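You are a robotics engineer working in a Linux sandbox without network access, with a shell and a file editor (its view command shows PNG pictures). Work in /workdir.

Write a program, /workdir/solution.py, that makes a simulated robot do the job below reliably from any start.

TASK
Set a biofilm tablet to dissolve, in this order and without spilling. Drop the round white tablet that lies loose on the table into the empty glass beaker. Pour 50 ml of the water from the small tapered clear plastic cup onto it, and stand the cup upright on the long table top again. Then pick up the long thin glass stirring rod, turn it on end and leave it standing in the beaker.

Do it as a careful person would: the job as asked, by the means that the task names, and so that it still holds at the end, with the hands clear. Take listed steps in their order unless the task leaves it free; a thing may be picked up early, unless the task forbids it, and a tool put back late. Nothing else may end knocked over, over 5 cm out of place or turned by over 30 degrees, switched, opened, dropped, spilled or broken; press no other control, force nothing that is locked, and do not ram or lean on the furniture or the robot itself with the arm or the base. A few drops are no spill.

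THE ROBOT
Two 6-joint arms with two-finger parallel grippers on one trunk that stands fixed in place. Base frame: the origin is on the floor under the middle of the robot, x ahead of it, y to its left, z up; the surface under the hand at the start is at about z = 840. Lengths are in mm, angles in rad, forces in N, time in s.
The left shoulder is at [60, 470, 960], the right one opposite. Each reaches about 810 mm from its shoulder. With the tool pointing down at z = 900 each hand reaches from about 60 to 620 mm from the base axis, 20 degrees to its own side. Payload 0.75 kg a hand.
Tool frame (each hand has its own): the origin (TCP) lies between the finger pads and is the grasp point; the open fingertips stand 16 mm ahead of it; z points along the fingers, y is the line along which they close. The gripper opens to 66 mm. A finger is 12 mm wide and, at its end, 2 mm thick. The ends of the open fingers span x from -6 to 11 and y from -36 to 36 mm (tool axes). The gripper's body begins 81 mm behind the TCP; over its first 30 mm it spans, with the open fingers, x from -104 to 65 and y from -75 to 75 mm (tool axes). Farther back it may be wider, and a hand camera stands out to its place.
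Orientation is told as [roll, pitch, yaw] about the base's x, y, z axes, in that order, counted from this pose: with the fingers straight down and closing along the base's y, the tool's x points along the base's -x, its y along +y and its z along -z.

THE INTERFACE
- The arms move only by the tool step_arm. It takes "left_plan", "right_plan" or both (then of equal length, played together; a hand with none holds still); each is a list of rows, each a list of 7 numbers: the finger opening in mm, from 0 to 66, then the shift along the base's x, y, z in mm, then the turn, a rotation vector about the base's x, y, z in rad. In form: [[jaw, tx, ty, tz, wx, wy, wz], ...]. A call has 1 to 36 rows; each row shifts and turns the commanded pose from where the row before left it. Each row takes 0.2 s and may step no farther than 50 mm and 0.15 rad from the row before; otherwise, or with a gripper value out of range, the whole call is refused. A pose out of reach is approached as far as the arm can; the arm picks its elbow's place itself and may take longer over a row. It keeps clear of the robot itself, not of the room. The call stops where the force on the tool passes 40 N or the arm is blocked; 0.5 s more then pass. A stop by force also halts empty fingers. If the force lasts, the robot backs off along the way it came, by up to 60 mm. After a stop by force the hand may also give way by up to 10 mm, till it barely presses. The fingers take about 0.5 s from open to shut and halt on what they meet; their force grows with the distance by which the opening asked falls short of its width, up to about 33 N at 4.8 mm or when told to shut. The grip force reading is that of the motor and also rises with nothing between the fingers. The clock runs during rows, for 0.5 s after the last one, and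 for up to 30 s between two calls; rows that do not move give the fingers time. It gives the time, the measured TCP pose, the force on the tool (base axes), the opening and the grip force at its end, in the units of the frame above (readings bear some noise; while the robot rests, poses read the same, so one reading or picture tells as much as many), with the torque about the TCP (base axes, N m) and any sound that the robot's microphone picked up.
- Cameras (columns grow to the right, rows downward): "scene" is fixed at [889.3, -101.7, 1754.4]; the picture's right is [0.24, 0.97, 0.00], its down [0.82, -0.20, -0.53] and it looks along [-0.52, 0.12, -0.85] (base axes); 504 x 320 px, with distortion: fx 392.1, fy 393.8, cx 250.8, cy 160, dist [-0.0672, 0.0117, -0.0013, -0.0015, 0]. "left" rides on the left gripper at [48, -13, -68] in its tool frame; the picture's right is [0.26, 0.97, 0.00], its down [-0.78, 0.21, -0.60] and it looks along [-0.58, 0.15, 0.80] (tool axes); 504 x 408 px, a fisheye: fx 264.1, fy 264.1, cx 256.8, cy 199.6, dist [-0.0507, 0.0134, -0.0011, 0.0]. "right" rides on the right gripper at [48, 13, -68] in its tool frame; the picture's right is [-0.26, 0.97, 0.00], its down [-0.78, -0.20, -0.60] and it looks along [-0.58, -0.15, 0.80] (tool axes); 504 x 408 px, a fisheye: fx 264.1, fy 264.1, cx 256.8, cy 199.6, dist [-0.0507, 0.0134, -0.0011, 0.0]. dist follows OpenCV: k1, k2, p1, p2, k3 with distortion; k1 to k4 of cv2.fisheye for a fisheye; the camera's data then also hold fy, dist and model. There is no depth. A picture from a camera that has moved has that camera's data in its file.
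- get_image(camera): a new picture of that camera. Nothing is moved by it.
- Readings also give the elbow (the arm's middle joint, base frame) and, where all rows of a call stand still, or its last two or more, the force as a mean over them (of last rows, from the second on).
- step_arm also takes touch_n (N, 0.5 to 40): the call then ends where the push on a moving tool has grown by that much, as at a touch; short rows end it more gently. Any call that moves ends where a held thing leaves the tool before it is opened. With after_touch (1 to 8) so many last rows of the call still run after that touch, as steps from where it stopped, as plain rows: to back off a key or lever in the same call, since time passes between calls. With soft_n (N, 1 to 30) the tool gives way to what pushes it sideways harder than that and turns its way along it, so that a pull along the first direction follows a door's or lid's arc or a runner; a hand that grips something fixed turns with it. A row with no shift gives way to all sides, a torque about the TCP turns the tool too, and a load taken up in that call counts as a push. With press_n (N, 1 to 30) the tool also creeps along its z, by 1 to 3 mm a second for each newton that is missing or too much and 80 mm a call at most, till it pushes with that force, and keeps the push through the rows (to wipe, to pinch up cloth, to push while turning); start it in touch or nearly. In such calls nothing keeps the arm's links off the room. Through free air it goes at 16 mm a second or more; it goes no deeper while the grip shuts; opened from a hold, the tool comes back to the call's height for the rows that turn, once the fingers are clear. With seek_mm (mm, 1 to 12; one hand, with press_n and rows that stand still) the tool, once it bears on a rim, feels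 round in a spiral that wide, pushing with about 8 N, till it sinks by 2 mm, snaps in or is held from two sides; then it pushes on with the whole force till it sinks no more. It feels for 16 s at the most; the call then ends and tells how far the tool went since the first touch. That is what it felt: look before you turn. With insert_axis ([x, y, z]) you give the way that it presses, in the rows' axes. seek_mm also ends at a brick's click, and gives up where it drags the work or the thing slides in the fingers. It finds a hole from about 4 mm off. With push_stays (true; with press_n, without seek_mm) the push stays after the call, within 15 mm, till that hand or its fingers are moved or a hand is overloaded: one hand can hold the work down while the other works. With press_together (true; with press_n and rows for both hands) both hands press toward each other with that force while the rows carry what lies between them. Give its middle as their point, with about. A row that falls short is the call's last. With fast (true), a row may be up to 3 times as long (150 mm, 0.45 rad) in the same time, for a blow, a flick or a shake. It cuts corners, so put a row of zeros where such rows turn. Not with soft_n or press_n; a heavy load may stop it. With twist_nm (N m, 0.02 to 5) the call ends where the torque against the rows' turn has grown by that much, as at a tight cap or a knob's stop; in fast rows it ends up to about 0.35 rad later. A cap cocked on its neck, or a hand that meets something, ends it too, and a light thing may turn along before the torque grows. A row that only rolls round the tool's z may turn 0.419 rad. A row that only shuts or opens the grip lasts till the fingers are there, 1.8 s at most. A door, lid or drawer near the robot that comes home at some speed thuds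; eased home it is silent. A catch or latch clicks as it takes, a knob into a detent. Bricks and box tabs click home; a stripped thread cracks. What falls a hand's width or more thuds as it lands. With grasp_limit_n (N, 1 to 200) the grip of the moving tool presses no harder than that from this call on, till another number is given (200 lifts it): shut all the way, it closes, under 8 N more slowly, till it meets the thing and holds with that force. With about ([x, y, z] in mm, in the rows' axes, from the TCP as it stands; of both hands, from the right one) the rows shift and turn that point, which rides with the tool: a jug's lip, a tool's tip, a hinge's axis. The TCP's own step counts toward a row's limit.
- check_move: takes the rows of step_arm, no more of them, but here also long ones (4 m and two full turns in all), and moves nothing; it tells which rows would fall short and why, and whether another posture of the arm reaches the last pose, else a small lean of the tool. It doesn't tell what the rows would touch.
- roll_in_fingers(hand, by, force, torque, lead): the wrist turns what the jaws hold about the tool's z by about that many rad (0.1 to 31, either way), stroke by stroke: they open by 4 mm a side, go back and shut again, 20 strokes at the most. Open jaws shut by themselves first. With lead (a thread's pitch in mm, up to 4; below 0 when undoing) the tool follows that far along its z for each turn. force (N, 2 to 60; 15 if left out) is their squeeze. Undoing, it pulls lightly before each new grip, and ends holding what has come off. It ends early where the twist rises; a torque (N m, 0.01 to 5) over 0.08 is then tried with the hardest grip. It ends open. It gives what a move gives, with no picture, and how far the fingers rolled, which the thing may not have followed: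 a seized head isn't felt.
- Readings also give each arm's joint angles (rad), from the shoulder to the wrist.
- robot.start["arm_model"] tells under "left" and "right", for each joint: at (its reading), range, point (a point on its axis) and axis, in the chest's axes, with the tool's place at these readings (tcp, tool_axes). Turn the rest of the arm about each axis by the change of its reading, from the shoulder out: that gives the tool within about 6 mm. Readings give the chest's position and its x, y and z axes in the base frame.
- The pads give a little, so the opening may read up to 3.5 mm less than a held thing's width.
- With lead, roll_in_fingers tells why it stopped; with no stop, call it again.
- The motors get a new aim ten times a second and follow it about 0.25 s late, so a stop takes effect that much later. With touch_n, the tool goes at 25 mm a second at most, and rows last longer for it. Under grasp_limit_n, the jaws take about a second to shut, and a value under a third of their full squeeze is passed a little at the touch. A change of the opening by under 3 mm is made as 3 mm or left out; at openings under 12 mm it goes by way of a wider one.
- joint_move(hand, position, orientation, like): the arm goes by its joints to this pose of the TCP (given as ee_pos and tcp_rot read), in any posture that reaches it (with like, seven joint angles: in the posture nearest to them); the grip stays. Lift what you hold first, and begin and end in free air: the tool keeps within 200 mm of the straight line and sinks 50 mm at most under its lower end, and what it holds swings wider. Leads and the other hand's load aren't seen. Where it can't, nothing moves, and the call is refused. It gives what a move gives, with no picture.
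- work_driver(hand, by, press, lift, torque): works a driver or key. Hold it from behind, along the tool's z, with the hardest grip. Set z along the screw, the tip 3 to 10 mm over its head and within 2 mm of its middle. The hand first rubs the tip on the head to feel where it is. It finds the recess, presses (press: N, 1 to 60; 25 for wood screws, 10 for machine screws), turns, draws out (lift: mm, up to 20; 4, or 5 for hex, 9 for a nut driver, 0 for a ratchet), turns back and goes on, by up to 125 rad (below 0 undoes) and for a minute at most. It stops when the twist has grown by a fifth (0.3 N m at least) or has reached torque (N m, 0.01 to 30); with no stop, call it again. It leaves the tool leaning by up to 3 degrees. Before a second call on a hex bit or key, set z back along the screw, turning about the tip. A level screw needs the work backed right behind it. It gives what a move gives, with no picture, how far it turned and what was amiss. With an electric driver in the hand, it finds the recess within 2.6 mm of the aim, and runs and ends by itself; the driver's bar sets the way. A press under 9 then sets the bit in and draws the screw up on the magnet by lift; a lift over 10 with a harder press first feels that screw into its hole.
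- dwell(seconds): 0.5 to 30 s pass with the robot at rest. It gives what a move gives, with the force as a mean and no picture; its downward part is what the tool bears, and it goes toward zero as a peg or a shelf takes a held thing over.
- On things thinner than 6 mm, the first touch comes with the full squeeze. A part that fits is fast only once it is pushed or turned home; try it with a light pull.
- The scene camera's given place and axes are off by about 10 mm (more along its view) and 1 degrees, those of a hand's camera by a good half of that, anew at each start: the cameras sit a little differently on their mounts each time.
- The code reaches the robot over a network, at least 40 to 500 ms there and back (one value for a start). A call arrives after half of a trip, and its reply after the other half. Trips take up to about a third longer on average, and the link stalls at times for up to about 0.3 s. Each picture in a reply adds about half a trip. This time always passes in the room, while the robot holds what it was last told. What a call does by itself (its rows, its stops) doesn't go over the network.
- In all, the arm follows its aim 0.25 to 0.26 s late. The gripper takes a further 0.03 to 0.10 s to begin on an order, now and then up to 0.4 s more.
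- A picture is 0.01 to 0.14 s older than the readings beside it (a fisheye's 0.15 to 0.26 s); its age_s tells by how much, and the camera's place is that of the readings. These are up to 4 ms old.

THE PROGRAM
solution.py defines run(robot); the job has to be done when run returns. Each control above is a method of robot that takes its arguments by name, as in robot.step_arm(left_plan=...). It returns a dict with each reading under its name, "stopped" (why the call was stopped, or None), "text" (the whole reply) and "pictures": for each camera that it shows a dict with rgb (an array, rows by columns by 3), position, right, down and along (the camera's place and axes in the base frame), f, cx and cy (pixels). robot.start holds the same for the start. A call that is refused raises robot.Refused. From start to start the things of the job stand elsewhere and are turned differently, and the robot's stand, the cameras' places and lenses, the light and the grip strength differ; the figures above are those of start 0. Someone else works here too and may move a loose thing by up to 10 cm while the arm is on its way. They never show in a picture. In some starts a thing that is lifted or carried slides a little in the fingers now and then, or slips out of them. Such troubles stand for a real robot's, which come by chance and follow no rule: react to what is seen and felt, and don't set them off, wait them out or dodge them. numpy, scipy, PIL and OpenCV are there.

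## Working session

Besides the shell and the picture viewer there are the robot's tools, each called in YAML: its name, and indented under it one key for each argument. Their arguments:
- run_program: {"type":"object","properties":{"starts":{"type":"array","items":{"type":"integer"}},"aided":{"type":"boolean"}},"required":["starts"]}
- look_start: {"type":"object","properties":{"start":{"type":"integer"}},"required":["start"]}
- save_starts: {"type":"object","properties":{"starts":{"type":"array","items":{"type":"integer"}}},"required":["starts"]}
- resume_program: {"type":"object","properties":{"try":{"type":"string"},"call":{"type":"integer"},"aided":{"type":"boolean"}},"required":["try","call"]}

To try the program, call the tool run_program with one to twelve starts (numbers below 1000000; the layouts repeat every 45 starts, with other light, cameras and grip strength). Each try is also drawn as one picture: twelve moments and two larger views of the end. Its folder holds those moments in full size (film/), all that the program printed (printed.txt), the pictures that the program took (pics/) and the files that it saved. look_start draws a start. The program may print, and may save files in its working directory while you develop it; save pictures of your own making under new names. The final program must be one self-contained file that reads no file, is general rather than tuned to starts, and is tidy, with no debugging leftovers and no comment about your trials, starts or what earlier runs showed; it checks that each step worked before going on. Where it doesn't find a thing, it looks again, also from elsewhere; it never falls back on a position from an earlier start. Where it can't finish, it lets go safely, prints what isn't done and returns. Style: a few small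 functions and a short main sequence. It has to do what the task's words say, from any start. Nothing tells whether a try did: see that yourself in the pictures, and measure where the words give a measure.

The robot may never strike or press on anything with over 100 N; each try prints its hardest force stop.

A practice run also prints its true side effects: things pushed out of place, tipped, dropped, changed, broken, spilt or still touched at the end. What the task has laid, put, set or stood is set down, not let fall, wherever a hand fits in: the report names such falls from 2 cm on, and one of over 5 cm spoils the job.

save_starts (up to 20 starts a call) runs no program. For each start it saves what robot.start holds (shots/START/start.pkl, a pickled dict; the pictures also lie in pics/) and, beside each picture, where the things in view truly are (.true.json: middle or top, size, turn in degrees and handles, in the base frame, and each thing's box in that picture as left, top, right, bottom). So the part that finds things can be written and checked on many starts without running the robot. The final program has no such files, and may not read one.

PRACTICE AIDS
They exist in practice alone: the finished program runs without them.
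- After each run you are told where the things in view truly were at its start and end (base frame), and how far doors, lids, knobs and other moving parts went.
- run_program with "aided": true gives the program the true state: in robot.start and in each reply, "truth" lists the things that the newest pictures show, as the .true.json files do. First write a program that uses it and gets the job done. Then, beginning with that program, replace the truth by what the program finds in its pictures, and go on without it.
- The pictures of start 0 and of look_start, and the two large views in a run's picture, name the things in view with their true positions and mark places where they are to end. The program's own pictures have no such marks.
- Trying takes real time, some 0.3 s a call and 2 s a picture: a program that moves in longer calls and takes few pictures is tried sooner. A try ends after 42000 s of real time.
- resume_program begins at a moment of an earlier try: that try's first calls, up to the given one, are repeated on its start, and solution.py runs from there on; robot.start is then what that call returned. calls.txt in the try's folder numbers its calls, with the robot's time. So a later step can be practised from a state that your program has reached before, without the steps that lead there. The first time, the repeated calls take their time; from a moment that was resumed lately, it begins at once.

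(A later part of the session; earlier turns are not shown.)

```bash
cd /workdir; ls; ls runs | tail -20; wc -l parts/*.py; cat parts/p1.py
```

```text
dev
parts
pics
runs
shots
solution.py
start0
v
011_start35
012_start0
012_start30
013_start0
014_start20
015_start20
016_start20
017_start20
018_start20
019_start20
020_start20
021_start20
022_start20
023_start16
024_start16
025_start16
025_start5
026_start24
026_start28
026_start9
  456 parts/p1.py
  159 parts/p2.py
  517 parts/p3.py
   10 parts/survey.py
 1142 total
"""Drop a tablet into a beaker, pour 50 ml of water on it and stand a stirring rod in it.

The arms read their poses some degrees wrong, so every hand picture is placed by the seams
between the table's planks, and the pictures together calibrate the arm. Things are found
and approached in those pictures. Lengths are in mm, angles in rad.
"""
from collections import namedtuple
from functools import cached_property, partial
from itertools import product

import cv2
import numpy as np
from numpy.linalg import norm
from scipy import ndimage
from scipy.optimize import brentq, least_squares
from scipy.spatial.transform import Rotation

DEG = np.pi / 180
X, Y, Z = np.eye(3)

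# The table and the things: radius at the foot, radius at the top, height.
Shape = namedtuple("Shape", "name foot top height")
TABLET = Shape("tablet", 25.0, 24.0, 20.0)
BEAKER = Shape("beaker", 34.0, 34.4, 92.5)
CUP = Shape("cup", 22.0, 28.8, 67.0)
ROD = Shape("rod", 3.5, 3.5, 250.0)
CUP_FLOOR, CUP_LIP, LEVELS = 1.5, 68.0, np.arange(5, 58, 0.1)
TABLE_Z, SHOULDER_Z, PLANK = 840.0, 960.0, 88.0
WORK_AREA = np.array([[190.0, -660.0], [740.0, 600.0]])
DOSE_ML = 50.0

# The arm. A posture is: waist, shoulder, elbow, forearm roll, wrist pitch, wrist roll.
UPPER_ARM, CRANK, FOREARM, HAND = 305.85, 0.196, 300.0, 199.7
JOINT_LOW = np.array([-2.9, -1.7, 0.62, -1.3, -1.75, -3.03])
JOINT_HIGH = np.array([2.9, 1.19, 2.9, 1.3, 2.12, 3.03])
TOOL_IN_HAND = np.array([[0.0, 0, 1], [0, 1, 0], [-1, 0, 0]])
TOOL_DOWN = np.diag([-1.0, 1, -1])
OPEN = 66.0
# Spread of: joint offsets, sag of three joints, camera turn, camera shift, shoulder x and z.
ERROR_SPREAD = np.r_[np.array([1.5, 1.5, 2, 3.5, 3, 1, 0.5, 1.5, 0.7, 0.3, 0.3, 0.7]) * DEG,
                     1.5, 1.5, 1.5, 20, 10]
PLAY = np.r_[[0.2 * DEG] * 3, [1.3] * 3]


class Trouble(Exception):
    """A step cannot be carried out."""


# ---------------------------------------------------------------- geometry

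def turn(rotvec):
    return Rotation.from_rotvec(rotvec).as_matrix()


def turn_between(new, old):
    return Rotation.from_matrix(new @ np.swapaxes(old, -1, -2)).as_rotvec()


def unit(v):
    return v / (norm(v, axis=-1, keepdims=True) + 1e-12)


def heading(angle):
    return np.stack([np.cos(angle), np.sin(angle), np.zeros_like(angle)], -1)


def compass(count):
    return heading(np.arange(count) * 2 * np.pi / count)


def lattice(*axes):
    return np.stack(np.meshgrid(*axes, indexing="ij"), -1).reshape(-1, len(axes)).astype(float)


def pick(image, uv):
    """Values of a one-channel image at fractional (column, row) places."""
    return ndimage.map_coordinates(image, [uv[..., 1], uv[..., 0]], order=1, mode="nearest")


def disc(size):
    return cv2.getStructuringElement(cv2.MORPH_ELLIPSE, (size, size))


# ---------------------------------------------------------------- pictures

class View:
    """A hand camera's picture, with the camera's place and axes."""

    def __init__(self, picture):
        self.rgb = np.asarray(picture["rgb"], np.float32)
        self.focus = np.array([picture["f"], picture["fy"]])
        self.centre = np.array([picture["cx"], picture["cy"]])
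        self.lens = np.r_[np.asarray(picture["dist"])[::-1], 1]
        self.place = np.array(picture["position"], float)
        self.axes = np.array([picture[key] for key in ("right", "down", "along")], float).T

    def pixels(self, points):
        local = (points - self.place) @ self.axes
        off_axis = norm(local[..., :2], axis=-1, keepdims=True) + 1e-9
        angle = np.arctan2(off_axis, local[..., 2:])
        radius = angle * np.polyval(self.lens, np.minimum(angle, 2) ** 2)
        return local[..., :2] / off_axis * radius * self.focus + self.centre

    def rays(self, uv):
        """Directions through pixels, in the camera's axes."""
        flat = (uv - self.centre) / self.focus
        angle = radius = norm(flat, axis=-1, keepdims=True) + 1e-9
        for _ in range(8):
            angle = radius / np.polyval(self.lens, angle ** 2)
        return np.concatenate([flat / radius * np.sin(angle), np.cos(angle)], -1)

    def at(self, image, points):
        return pick(image, self.pixels(points))

    @cached_property
    def wood(self):
        """Where the red table top shows."""
        red, green, blue = cv2.split(cv2.GaussianBlur(self.rgb, (0, 0), 1))
        return (red - np.maximum(green, blue)) / (red + 40) > 0.27

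    @cached_property
    def wood_colour(self):
        return np.median(self.rgb[self.wood] if self.wood.any() else self.rgb[:, 250], axis=0)

    @cached_property
    def light(self):
        """Logarithm of each colour's brightness against the table's."""
        floor = 0.1 * self.wood_colour[0]
        return np.log((self.rgb + floor) / (self.wood_colour + floor))

    @cached_property
    def pale(self):
        """0 on the table, about 1 on what is white or grey, between them on glass."""
        tint = np.log(self.wood_colour + 0.1 * self.wood_colour[0])
        weights = np.float32([-1, 0.5, 0.5])
        return self.light @ weights / max(-tint @ weights, 0.2)

    @cached_property
    def haze(self):
        """How much white is mixed in: none on the table and in its seams, a little on glass."""
        red, rest = self.wood_colour[0], self.wood_colour[1:].mean()
        mixed = self.rgb[..., 1:].mean(2) - self.rgb[..., 0] * rest / red
        return cv2.GaussianBlur(mixed / max(red - rest, 20), (0, 0), 0.6)

    @cached_property
    def clear(self):
        """1 where neither the robot nor the lens's edge is in the way."""
        dark = (self.rgb.max(2) < 0.45 * self.wood_colour[0]).astype(np.uint8)
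        dark = cv2.morphologyEx(dark, cv2.MORPH_OPEN, disc(9))
        dark[[0, -1]] = dark[:, [0, -1]] = 1
        return 1 - cv2.dilate(dark, disc(7)).astype(np.float32)


def seam_rays(view):
    """Rays through the dark lines on the table, and the normals of their planes of sight."""
    ridges = []
    for scale in (1.2, 3.0):
        dx, dy, xx, xy, yy = (ndimage.gaussian_filter(view.light[..., 0], scale, order=order)
                              for order in ((0, 1), (1, 0), (0, 2), (1, 1), (2, 0)))
        angle = np.arctan2(2 * xy, xx - yy) / 2
        bend = np.maximum((xx + yy) / 2 + np.hypot((xx - yy) / 2, xy), 1e-6)
        offset = -(dx * np.cos(angle) + dy * np.sin(angle)) / bend
        ridges.append((bend * scale ** 2, offset, angle, np.full_like(bend, 2.5 * scale + 1)))
    depth, offset, angle, width = np.where(ridges[0][0] > ridges[1][0], *ridges)
    on = (depth > 0.05) & (abs(offset) < 0.5)
    across = heading(angle[on])[:, :2]
    uv = np.argwhere(on)[:, ::-1] + across * offset[on, None]
    rays = view.rays(uv)
    normals = unit(np.cross(rays, view.rays(uv + across[:, ::-1] * [1, -1])))
    keep = (rays @ view.axes[2] < -0.15) & (abs(normals @ view.axes[1]) < 0.25)
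    keep &= view.place[0] + rays @ view.axes[0] * (TABLE_Z - view.place[2]) / (rays @ view.axes[2]) < 950
    for side in (-1, 1):
        keep &= pick(view.wood.astype(float), uv + side * across * width[on, None]) > 0.9
    return rays[keep], normals[keep]


def seam_misses(place, axes, rays, seam_x):
    """Angles by which the rays miss the nearest seam; one seam runs along y at seam_x."""
    ahead, rise, height = rays @ axes[0], rays @ axes[2], place[..., 2:] - TABLE_Z
    hit = place[..., :1] - ahead * height / np.minimum(rise, -0.02)
    reach = seam_x + np.round((hit - seam_x) / PLANK) * PLANK - place[..., :1]
    return (ahead * height + rise * reach) / np.hypot(height, reach)


def search_seams(view, rays, normals):
    """From a rough camera pose: the pose that lines the seams up, and the x of a seam."""
    fit = least_squares(lambda w: np.r_[normals @ (turn(w) @ view.axes)[1] / 0.03, w / 0.06],
                        np.zeros(3), loss="cauchy")
    options = []
    for pitch, lift in product(np.arange(-9, 9.1, 0.5), range(-30, 31, 3)):
        axes, place = turn(Y * pitch * DEG) @ turn(fit.x) @ view.axes, view.place + lift * Z
        hit = place[0] - rays @ axes[0] * (place[2] - TABLE_Z) / np.minimum(rays @ axes[2], -0.02)
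        wave = np.exp(2j * np.pi * hit / PLANK).mean()
        options.append((abs(wave) - 2e-5 * lift ** 2 - 2e-4 * pitch ** 2,
                        place, axes, np.angle(wave) * PLANK / (2 * np.pi)))
    return max(options, key=lambda option: option[0])[1:]


def fit_seams(place, axes, rays, seam_x):
    """The camera pose that the seams give and the weight it deserves, or None."""
    def misses(d):
        seams = seam_misses(place + d[3:], turn(d[:3]) @ axes, rays, seam_x)
        return np.r_[seams / 0.004, d / PLAY / 15]

    change = np.zeros(6)
    for tolerance in (8, 2, 0.5):
        fit = least_squares(misses, change, loss="cauchy", f_scale=tolerance, x_scale=PLAY)
        change = fit.x
    good = abs(fit.fun[:-6]) < 1
    if good.sum() < max(60, 0.4 * len(rays)):
        return None
    knowledge = fit.jac[:-6].T @ fit.jac[:-6] * min(1, 300 / good.sum())
    weight = np.linalg.inv(np.linalg.inv(knowledge + np.diag(1e-6 / PLAY ** 2)) + np.diag(PLAY ** 2))
    return place + change[3:], turn(change[:3]) @ axes, np.linalg.cholesky((weight + weight.T) / 2).T


def fingertip_outline(gap):
    """Points on the edges of both fingertips that a hand camera sees, in the tool frame."""
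    back, front = np.array([-3.45, 0.35, 16]), np.array([6.55, 0.35, 16])
    share = np.linspace(0.1, 1, 10)[:, None]
    edges = np.r_[np.linspace(back, front, 12)[2:-2], back + share * [-6.1, 1.4, -20],
                  front + [0, 1.1, 0] + share * [4.3, 8.0, -20]] + Y * gap / 2
    return np.r_[edges, edges * [1, -1, 1]]


def fit_mount(view, side, gap):
    """The camera's place and axes in the tool frame, from where it sees the fingertips."""
    place = np.array([48, 12.5 * side, -68.3])
    axes = np.array([[-0.2574 * side, -0.7748, -0.5774],
                     [0.9663, -0.2071 * side, -0.1529 * side],
                     [-0.0011 * side, -0.5973, 0.8020]])
    red, wood = cv2.resize(view.rgb[..., 0], None, fx=2, fy=2), view.wood_colour[0]
    dark = red < (wood + np.median(red[(red > 15) & (red < 0.45 * wood)])) / 2.1
    dark = cv2.morphologyEx(dark.astype(np.uint8), cv2.MORPH_OPEN, disc(9))
    distance = ndimage.distance_transform_edt(1 - dark) - ndimage.distance_transform_edt(dark)
    distance = ndimage.gaussian_filter(distance, 1) / 2
    view.place, view.axes = place, axes

    def misses(shift, roll=0.0):
        points = (fingertip_outline(gap) - place - shift) @ turn(Z * roll) + place
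        return pick(distance, view.pixels(points) * 2 + 0.5)

    shifts = lattice(*[range(-20, 21, 2)] * 3)
    shift = shifts[np.minimum(abs(misses(shifts[:, None])), 10).mean(1).argmin()]
    fit = least_squares(lambda d: np.r_[misses(d[:3], d[3] * DEG), d[3] / 2], np.r_[shift, 0],
                        loss="cauchy")
    if np.median(abs(fit.fun)) > 0.6:
        return None
    return place + fit.x[:3], turn(Z * fit.x[3] * DEG) @ axes


# ---------------------------------------------------------------- the arms

def hand_pose(postures):
    """The TCP's place, from the shoulder, and the tool's axes for one posture or many."""
    waist, shoulder, elbow, twist, pitch, roll = np.moveaxis(postures[..., None], -2, 0)
    base = turn(Z * waist)
    upper = base @ turn(Y * (shoulder + CRANK))
    fore = base @ turn(Y * (shoulder + elbow - np.pi / 2))
    hand = fore @ turn(X * twist) @ turn(Y * pitch) @ turn(X * roll)
    return UPPER_ARM * upper[..., 2] + FOREARM * fore[..., 0] + HAND * hand[..., 0], hand @ TOOL_IN_HAND


def to_polar(posture):
    """A posture as: waist, the TCP's radius and height, forearm roll, dip, wrist roll."""
    waist, shoulder, elbow, twist, pitch, roll = posture
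    dips = np.array([CRANK, elbow, elbow + pitch]) + shoulder - np.pi / 2
    links = np.array([UPPER_ARM, FOREARM, HAND])
    return np.array([waist, links @ np.cos(dips), -links @ np.sin(dips), twist, dips[2], roll])


def from_polar(polar):
    waist, radius, height, twist, dip, roll = polar
    out, up = radius - HAND * np.cos(dip), height + HAND * np.sin(dip)
    stretch = (out ** 2 + up ** 2 - UPPER_ARM ** 2 - FOREARM ** 2) / (2 * UPPER_ARM * FOREARM)
    bend = np.arccos(np.clip(stretch, -0.99, 0.92))
    lean = np.arctan2(out, up) - np.arctan2(FOREARM * np.sin(bend), UPPER_ARM + FOREARM * np.cos(bend))
    return np.array([waist, lean - CRANK, bend + CRANK, twist, dip - lean - bend + np.pi / 2, roll])


def friction_lag(posture):
    """How far each joint rests from its aim after turning backward (row 0) or forward (row 1)."""
    lifting = 0.45 + to_polar(posture)[1] / 285
    return np.array([[0.13, lifting, 0.85, 0, 0.42, 0.22], [-0.13, 0.22, -0.05, 0, -0.2, -0.22]]) * DEG


class Arm:
    """One arm with its gripper and camera. It learns its own errors from its pictures."""

    def __init__(self, robot, name):
        self.robot, self.name, self.side = robot, name, 1 if name == "right" else -1
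        self.signs = np.array([self.side, 1, 1, self.side, 1, self.side])
        self.shoulder = np.add(robot.start["chest position"], robot.start["arm_model"][name]["point"][1])
        self.errors, self.drift, self.fixes = np.zeros(len(ERROR_SPREAD)), np.zeros(6), []
        self.mount = self.seam_x = None
        self.trim, self.jaw = np.zeros((2, 6)), OPEN
        self.views, self.places = [], {}
        self.other = self.load = None
        self.read(robot.start)
        self.aim = self.posture

    def read(self, reply):
        self.posture = np.delete(reply[f"{self.name}_joint angles"], 2) * self.signs
        self.gap = reply[f"{self.name}_finger_gap"]

    def camera_pose(self, postures, errors):
        """Where the camera truly is at these readings, if the arm has these errors."""
        _, shoulder, elbow, _, pitch, _ = np.moveaxis(postures, -1, 0)
        upper, fore, hand = np.sin(shoulder + CRANK), np.sin(shoulder + elbow), np.sin(shoulder + elbow + pitch)
        loads = np.stack([0.54 * upper + 0.4 * fore + 0.11 * hand, 0.8 * fore + 0.22 * hand, hand], -1)
        true = postures + errors[:6]
        true[..., [1, 2, 4]] += errors[6:9] * loads
        place, axes = hand_pose(true)
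        place = place + self.shoulder + [errors[15], 0, errors[16]] + axes @ (self.mount[0] + errors[12:15])
        return place, axes @ turn(errors[9:12]) @ self.mount[1]

    def tool_pose(self, postures=None):
        """The TCP's true place and the tool's true axes, now or at other readings."""
        place, axes = self.camera_pose(self.posture if postures is None else postures, self.errors)
        axes = turn(self.drift[:3]) @ axes @ self.mount[1].T
        return place + self.drift[3:] - axes @ self.mount[0], axes

    def to_room(self, points, posture=None):
        place, axes = self.tool_pose(posture)
        return place + points @ axes.T

    def to_tool(self, points):
        place, axes = self.tool_pose()
        return (points - place) @ axes

    def calibrate(self, fix):
        """Fit the arm's errors to all camera poses that the seams have given."""
        self.fixes.append((self.posture, *fix))
        postures, places, axes, weights = map(np.array, zip(*self.fixes))

        def misses(errors):
            place, ax = self.camera_pose(postures, errors)
            return np.einsum("nij,nj->ni", weights, np.c_[turn_between(axes, ax), places - place])

        self.errors = least_squares(lambda e: np.r_[misses(e).ravel(), e / ERROR_SPREAD], self.errors,
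                                    loss="soft_l1", f_scale=3, x_scale=ERROR_SPREAD, ftol=1e-4).x
        self.drift = PLAY ** 2 * (weights[-1].T @ misses(self.errors)[-1])

    def look(self):
        """Take a picture and work out truly from where it was taken."""
        view = View(self.robot.get_image(camera=self.name)["pictures"][self.name])
        self.mount = self.mount or fit_mount(view, self.side, self.gap)
        if self.mount is None:
            return
        self.views.append(view)
        self.set_camera(view)
        rays, normals = seam_rays(view)
        place, axes = view.place, view.axes
        if place[2] > TABLE_Z + 75 and len(rays) > (200 if len(self.fixes) < 3 else 60):
            if len(self.fixes) < 3:
                place, axes, seam_x = search_seams(view, rays, normals)
                self.seam_x = self.seam_x if self.fixes else seam_x
                place = place + X * ((self.seam_x - seam_x + PLANK / 2) % PLANK - PLANK / 2)
            fix = fit_seams(place, axes, rays, self.seam_x)
            if fix and (len(self.fixes) < 4 or norm(fix[0] - view.place) < 15):
                self.calibrate(fix)
                self.set_camera(view)

    def set_camera(self, view):
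        place, axes = self.tool_pose()
        view.place, view.axes = place + axes @ self.mount[0], axes @ self.mount[1]

    def outward(self, place):
        """The level direction from the shoulder to a place."""
        return unit((place - self.shoulder) * [1, 1, 0])

    def solve(self, target, dip, roll=0.0, point=np.zeros(3), axes=None):
        """The posture that brings a point of the tool to the target, or None.

        The fingers point away from the shoulder, dip below the level and roll about their
        length, which keeps the wrist calm; or, near to that, they take the given axes."""
        tilt = turn(Y * dip) @ turn(X * roll) @ TOOL_IN_HAND
        lever, way = tilt @ point, target - self.shoulder
        radius = np.hypot(way[0], way[1])
        swing = np.arcsin(np.clip(lever[1] / radius, -1, 1))
        waist = np.arctan2(way[1], way[0]) - swing
        posture = from_polar([waist, radius * np.cos(swing) - lever[0], way[2] - lever[2], 0, dip, roll])
        weights = np.array([1, 1, 1, 300, 300, 10 if axes is None else 300, 15])
        axes = turn(Z * waist) @ tilt if axes is None else axes
        for _ in range(7):
            trials = posture + np.r_[np.zeros((1, 6)), 1e-4 * np.eye(6)]
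            places, turns = self.tool_pose(trials)
            misses = np.c_[places + turns @ point - target, turn_between(turns, axes), trials[:, 3]] * weights
            step = np.linalg.lstsq((misses[1:] - misses[0]).T / 1e-4, -misses[0], rcond=None)[0]
            posture = posture + step / max(1, abs(step).max() / 0.3)
            if abs(step).max() < 1e-3:
                return posture if np.all((posture > JOINT_LOW) & (posture < JOINT_HIGH)) else None
        return None

    def jump(self, posture):
        """Go to a posture by the joints; afterwards the arm's aim is known exactly."""
        place, axes = hand_pose(posture)
        self.read(self.robot.joint_move(
            hand=self.name, position=(place + self.shoulder).tolist(),
            orientation=Rotation.from_matrix(axes @ TOOL_DOWN).as_euler("xyz").tolist(),
            like=np.insert(posture * self.signs, 2, 0).tolist()))
        self.aim = posture

    def send(self, aims, **options):
        """Play a row for each aim."""
        for first in range(0, len(aims), 36):
            batch = np.array([self.aim, *aims[first:first + 36]])
            places, axes = hand_pose(batch)
            rows = np.c_[np.full(len(batch) - 1, self.jaw), np.diff(places, axis=0),
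                         turn_between(axes[1:], axes[:-1])]
            reply = self.robot.step_arm(**{f"{self.name}_plan": rows.tolist()}, **options)
            self.read(reply)
            self.aim = batch[-1]
            if reply["stopped"] or "out of reach" in reply["text"]:
                self.aim = self.posture
                raise Trouble(f"the {self.name} arm stopped: {reply['stopped'] or 'out of reach'}")

    def follow(self, path):
        """Go along closely spaced postures, aiming ahead of the joints' friction."""
        aims, last, lag = [], self.posture, self.posture - self.aim
        trend, wanted, joints = np.full(6, -1), lag, np.arange(6)
        for posture in [*path, path[-1], path[-1]]:
            moved = abs(posture - last) > 0.0015
            trend, last = np.where(moved, posture > last, trend), np.where(moved, posture, last)
            wanted = np.where(trend < 0, wanted, (friction_lag(posture) + self.trim)[trend, joints])
            lag = lag + np.clip(wanted - lag, -0.016, 0.016)
            aims.append(posture - lag)
        self.send(aims + [path[-1] - wanted])
        learnt = np.flatnonzero(trend[:3] >= 0)
        self.trim[trend[learnt], learnt] += 0.7 * (self.posture - path[-1])[learnt]
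        self.trim = np.clip(self.trim, -0.008, 0.008)

    def go(self, *postures, speed=140.0):
        """Move through postures in straight level-and-upright lines, easing in and out."""
        if any(posture is None for posture in postures):
            raise Trouble(f"a place is out of the {self.name} arm's reach")
        corners = np.array([to_polar(posture) for posture in (self.posture, *postures)])
        lengths = norm(np.diff(corners, axis=0) * [max(*corners[:, 1], 400), 1, 1, 350, 350, 350], axis=1)
        marks = np.r_[0, np.cumsum(lengths + 1e-6)]
        count = int(marks[-1] / (0.2 * speed)) + 3
        pace = np.minimum(np.minimum(np.arange(count), np.arange(count)[::-1]) + 1, 3)
        stations = np.cumsum(pace) / pace.sum() * marks[-1]
        polar = np.transpose([np.interp(stations, marks, column) for column in corners.T])
        self.trim *= np.exp(-marks[-1] / 200)
        self.follow([from_polar(row) for row in polar])

    def settle(self, posture, within=1.5):
        """Creep on until the readings agree with the posture."""
        for _ in range(3):
            if norm(hand_pose(self.posture)[0] - hand_pose(posture)[0]) < within:
                return
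            self.go(posture, speed=40)

    def grip(self, jaw, force=200):
        self.jaw = jaw
        self.send([self.aim] * 5, grasp_limit_n=force)
```

```bash
cd /workdir; cat parts/p2.py
```

```text
# ---------------------------------------------------------------- finding things

def on_table(place):
    return np.array([place[0], place[1], TABLE_Z])


def around(place, reach):
    return np.array([place[:2] - reach, place[:2] + reach])


def top_view(view, images, area, cell, height):
    """The images as seen from above on a level plane; rows run along x, columns along y."""
    xs, ys = (np.arange(low, high, cell) for low, high in area.T)
    uv = view.pixels(lattice(xs, ys, [TABLE_Z + height])).reshape(len(xs), len(ys), 2).astype(np.float32)
    return [cv2.remap(image, uv, None, cv2.INTER_LINEAR) for image in images]


def round_scores(view, shape, area, cell):
    """How well the outline of a round thing fits at each place: 0 for not, about 1 for fully."""
    margin = int((shape.top + 6) / cell) + 1
    padded = area + np.array([[-1], [1]]) * margin * cell
    images = [cv2.GaussianBlur(image, (0, 0), 0.7) for image in (view.light[..., 0], view.light[..., 2], view.pale)]
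    red, blue, pale, clear = top_view(view, [*images, view.clear], padded, cell, shape.height)
    foot, foot_clear = top_view(view, [images[2], view.clear], padded, cell, 1)
    rows, columns = red.shape
    towards = [view.place[i] - area[0, i] - cell * np.arange(red.shape[i] - 2 * margin) for i in (0, 1)]

    def ring(image, radius):
        i, j = np.round(way[:2] * radius / cell).astype(int) + margin
        return image[i:rows - 2 * margin + i, j:columns - 2 * margin + j]

    def ridge(image):
        return ring(image, shape.top) - np.maximum(ring(image, shape.top - 3.5), ring(image, shape.top + 3.5))

    total = 0
    for way in compass(36):
        facing = np.float32(towards[0][:, None] * way[0] + towards[1] * way[1] > shape.foot)
        step = ring(foot, shape.foot - 2.5) - ring(foot, shape.foot + 2.5)
        if shape is TABLET:
            edge = ring(blue, shape.top - 2) - ring(blue, shape.top + 2)
            white = np.minimum(ring(pale, shape.top / 2) - 0.5, ring(red, shape.top / 2) + 0.2) * 8
            fit = np.minimum(np.maximum(edge / 0.3, facing * step / 0.3), white)
        elif shape is CUP:
            fit = (ridge(blue) + np.clip(ridge(red), -1, 0)) / 0.12
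        else:
            fit = np.maximum(ridge(-red) / 0.12, np.minimum(ridge(pale), ridge(-red) + 0.05) / 0.08)
        total += (np.tanh(np.maximum(fit, -0.3)) - 0.2) * ring(clear, shape.top)
        if shape is not TABLET:
            total += (np.tanh(step / 0.08) - 0.4) * facing * ring(foot_clear, shape.foot)
    return total / 36


def best_place(scores, area, cell):
    return on_table(area[0] + cell * np.array(np.unravel_index(scores.argmax(), scores.shape)))


def find_round(view, shape, area=WORK_AREA):
    """The middle of the thing's foot, and the score of the match."""
    scores = round_scores(view, shape, area, 1.4)
    near = around(best_place(scores, area, 1.4), 3)
    return best_place(round_scores(view, shape, near, 0.3), near, 0.3), scores.max()


def table_mosaic(views, points):
    """The haze at points of the table, and whether they are seen; near, steep views count most."""
    sums = np.zeros((2, *points.shape[:-1]), np.float32)
    for view in views:
        uv, way = view.pixels(points), view.place - points
        weight = (unit(way)[..., 2] * 300 / norm(way, axis=-1)) ** 4 * pick(view.clear, uv)
        sums += weight * np.array([pick(view.haze, uv), np.ones_like(weight)])
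    return np.dstack([sums[0] / (sums[1] + 1e-6), sums[1] > 0.01]).astype(np.float32)


def rod_ridge(mosaic, gap, contrast=0.05):
    """Near 1 where a place is hazier than the bare table gap columns to both its sides."""
    left, right = np.roll(mosaic, gap, 1), np.roll(mosaic, -gap, 1)
    sides, seen = np.maximum(left, right)[..., 0], (mosaic * left * right)[..., 1]
    ridge = np.clip((mosaic[..., 0] - sides) / contrast, -0.3, 1) * (sides < 0.17)
    return ridge * seen + 0.3 * (1 - seen)


def find_rod(views, area):
    """The best match for the lying rod, a hazy line of its length: its ends and the score."""
    cell, options = 2.0, []
    xs, ys = (np.arange(low, high, cell) for low, high in area.T)
    mosaic = table_mosaic(views, lattice(xs, ys, [TABLE_Z + ROD.top]).reshape(len(xs), len(ys), 3))
    mosaic = cv2.GaussianBlur(mosaic, (0, 0), 0.6)
    centre, size = np.array(mosaic.shape[:2]) / 2, int(norm(mosaic.shape[:2]))
    for along in compass(240)[:120]:
        across = np.cross(Z, along)
        frame = np.array([across[1::-1], along[1::-1]]).T
        turned = cv2.warpAffine(mosaic, np.c_[frame, centre[::-1] - frame.sum(1) * size / 2], (size, size),
                                flags=cv2.INTER_LINEAR | cv2.WARP_INVERSE_MAP)
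        scores = cv2.blur(rod_ridge(turned, 3), (1, int(ROD.height / cell)))
        i, j = np.array(np.unravel_index(scores.argmax(), scores.shape)) - size / 2
        options.append((scores.max(), on_table(area[0] + cell * (centre + i * along[:2] + j * across[:2])), along))
    return refine_rod(views, *max(options, key=lambda option: option[0])[1:])


def refine_rod(views, centre, direction):
    """Fit the rod's line and ends finely, near a first guess."""
    lengths, offsets, options = np.arange(-184, 185, 2.0), np.arange(-22, 22.1, 0.5), []
    for angle in np.arange(-3, 3.1, 0.25) * DEG:
        along = turn(Z * angle) @ direction
        across = np.cross(Z, along)
        points = centre + ROD.top * Z + lengths[:, None, None] * along + offsets[:, None] * across
        strip = cv2.blur(table_mosaic(views, points), (9, 1))
        scores, sharp = (cv2.blur(rod_ridge(strip, 14, contrast), (1, 125))[62:-62, 18:-18]
                         for contrast in (0.05, 0.25))
        i, j = np.unravel_index((scores + sharp).argmax(), scores.shape)
        ends = centre + offsets[18 + j] * across + np.outer(lengths[62 + i] + ROD.height * np.array([-0.5, 0.5]), along)
        options.append((scores[i, j] + sharp[i, j], ends, scores[i, j]))
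    return max(options, key=lambda option: option[0])[1:]


def cup_bore(height):
    return 22.0 + 0.107 * height


def ml_below(level, tilt=0.0):
    """What the tilted cup holds under a surface that meets its lower side at this level."""
    heights = np.arange(CUP_FLOOR + 0.05, CUP_LIP, 0.1)
    radius = cup_bore(heights)
    edge = np.clip((cup_bore(level) - (level - heights) / np.tan(max(tilt, 1e-3))) / radius, -1, 1)
    return (radius ** 2 * (np.arccos(edge) - edge * np.sqrt(1 - edge ** 2))).sum() * 0.1 / 1000


def fit_rim(view, shape, place):
    """Where the cup's white or the beaker's dark rim puts its foot, near a guess, and the match."""
    image = view.light[..., 2] if shape is CUP else -view.light[..., 0]
    ridge = ndimage.gaussian_filter(image, 1) - ndimage.gaussian_filter(image, 3)
    rim = shape.top * compass(72) + shape.height * Z
    for step in (1.2, 0.2):
        places = place + step * lattice(*[range(-6, 7)] * 3)
        uv = view.pixels(places[:, None] + rim)
        scores = (np.tanh(pick(ridge, uv) / 0.15) * pick(view.clear, uv)).mean(1)
        place = places[scores.argmax()]
    return place, scores.max() / max(view.at(view.clear, place + rim).mean(), 0.15)


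def level_scores(view, place):
    """For each of LEVELS, how clearly the water's darker surface ends there, near and far."""
    red, out = ndimage.gaussian_filter(view.light[..., 0], 0.7), place - view.place
    arc = heading(np.arctan2(out[1], out[0]) + np.linspace(-65, 65, 40) * DEG)
    scores = []
    for far in (1, -1):
        edge = place + LEVELS[:, None, None] * Z + (cup_bore(LEVELS) - 1.2)[:, None, None] * arc * far
        scores.append(np.tanh((view.at(red, edge + far * Z) - view.at(red, edge - far * Z)) / 0.05).mean(1))
    return (np.mean(scores, 0) + np.min(scores, 0)) / 2


def water_in_cup(scores):
    """The millilitres that the level scores of some pictures point to."""
    scores = ndimage.gaussian_filter1d(np.mean(scores, 0), 3)
    if scores.max() < 0.25:
        raise Trouble("the water's level cannot be seen")
    return ml_below(LEVELS[scores.argmax()])
```

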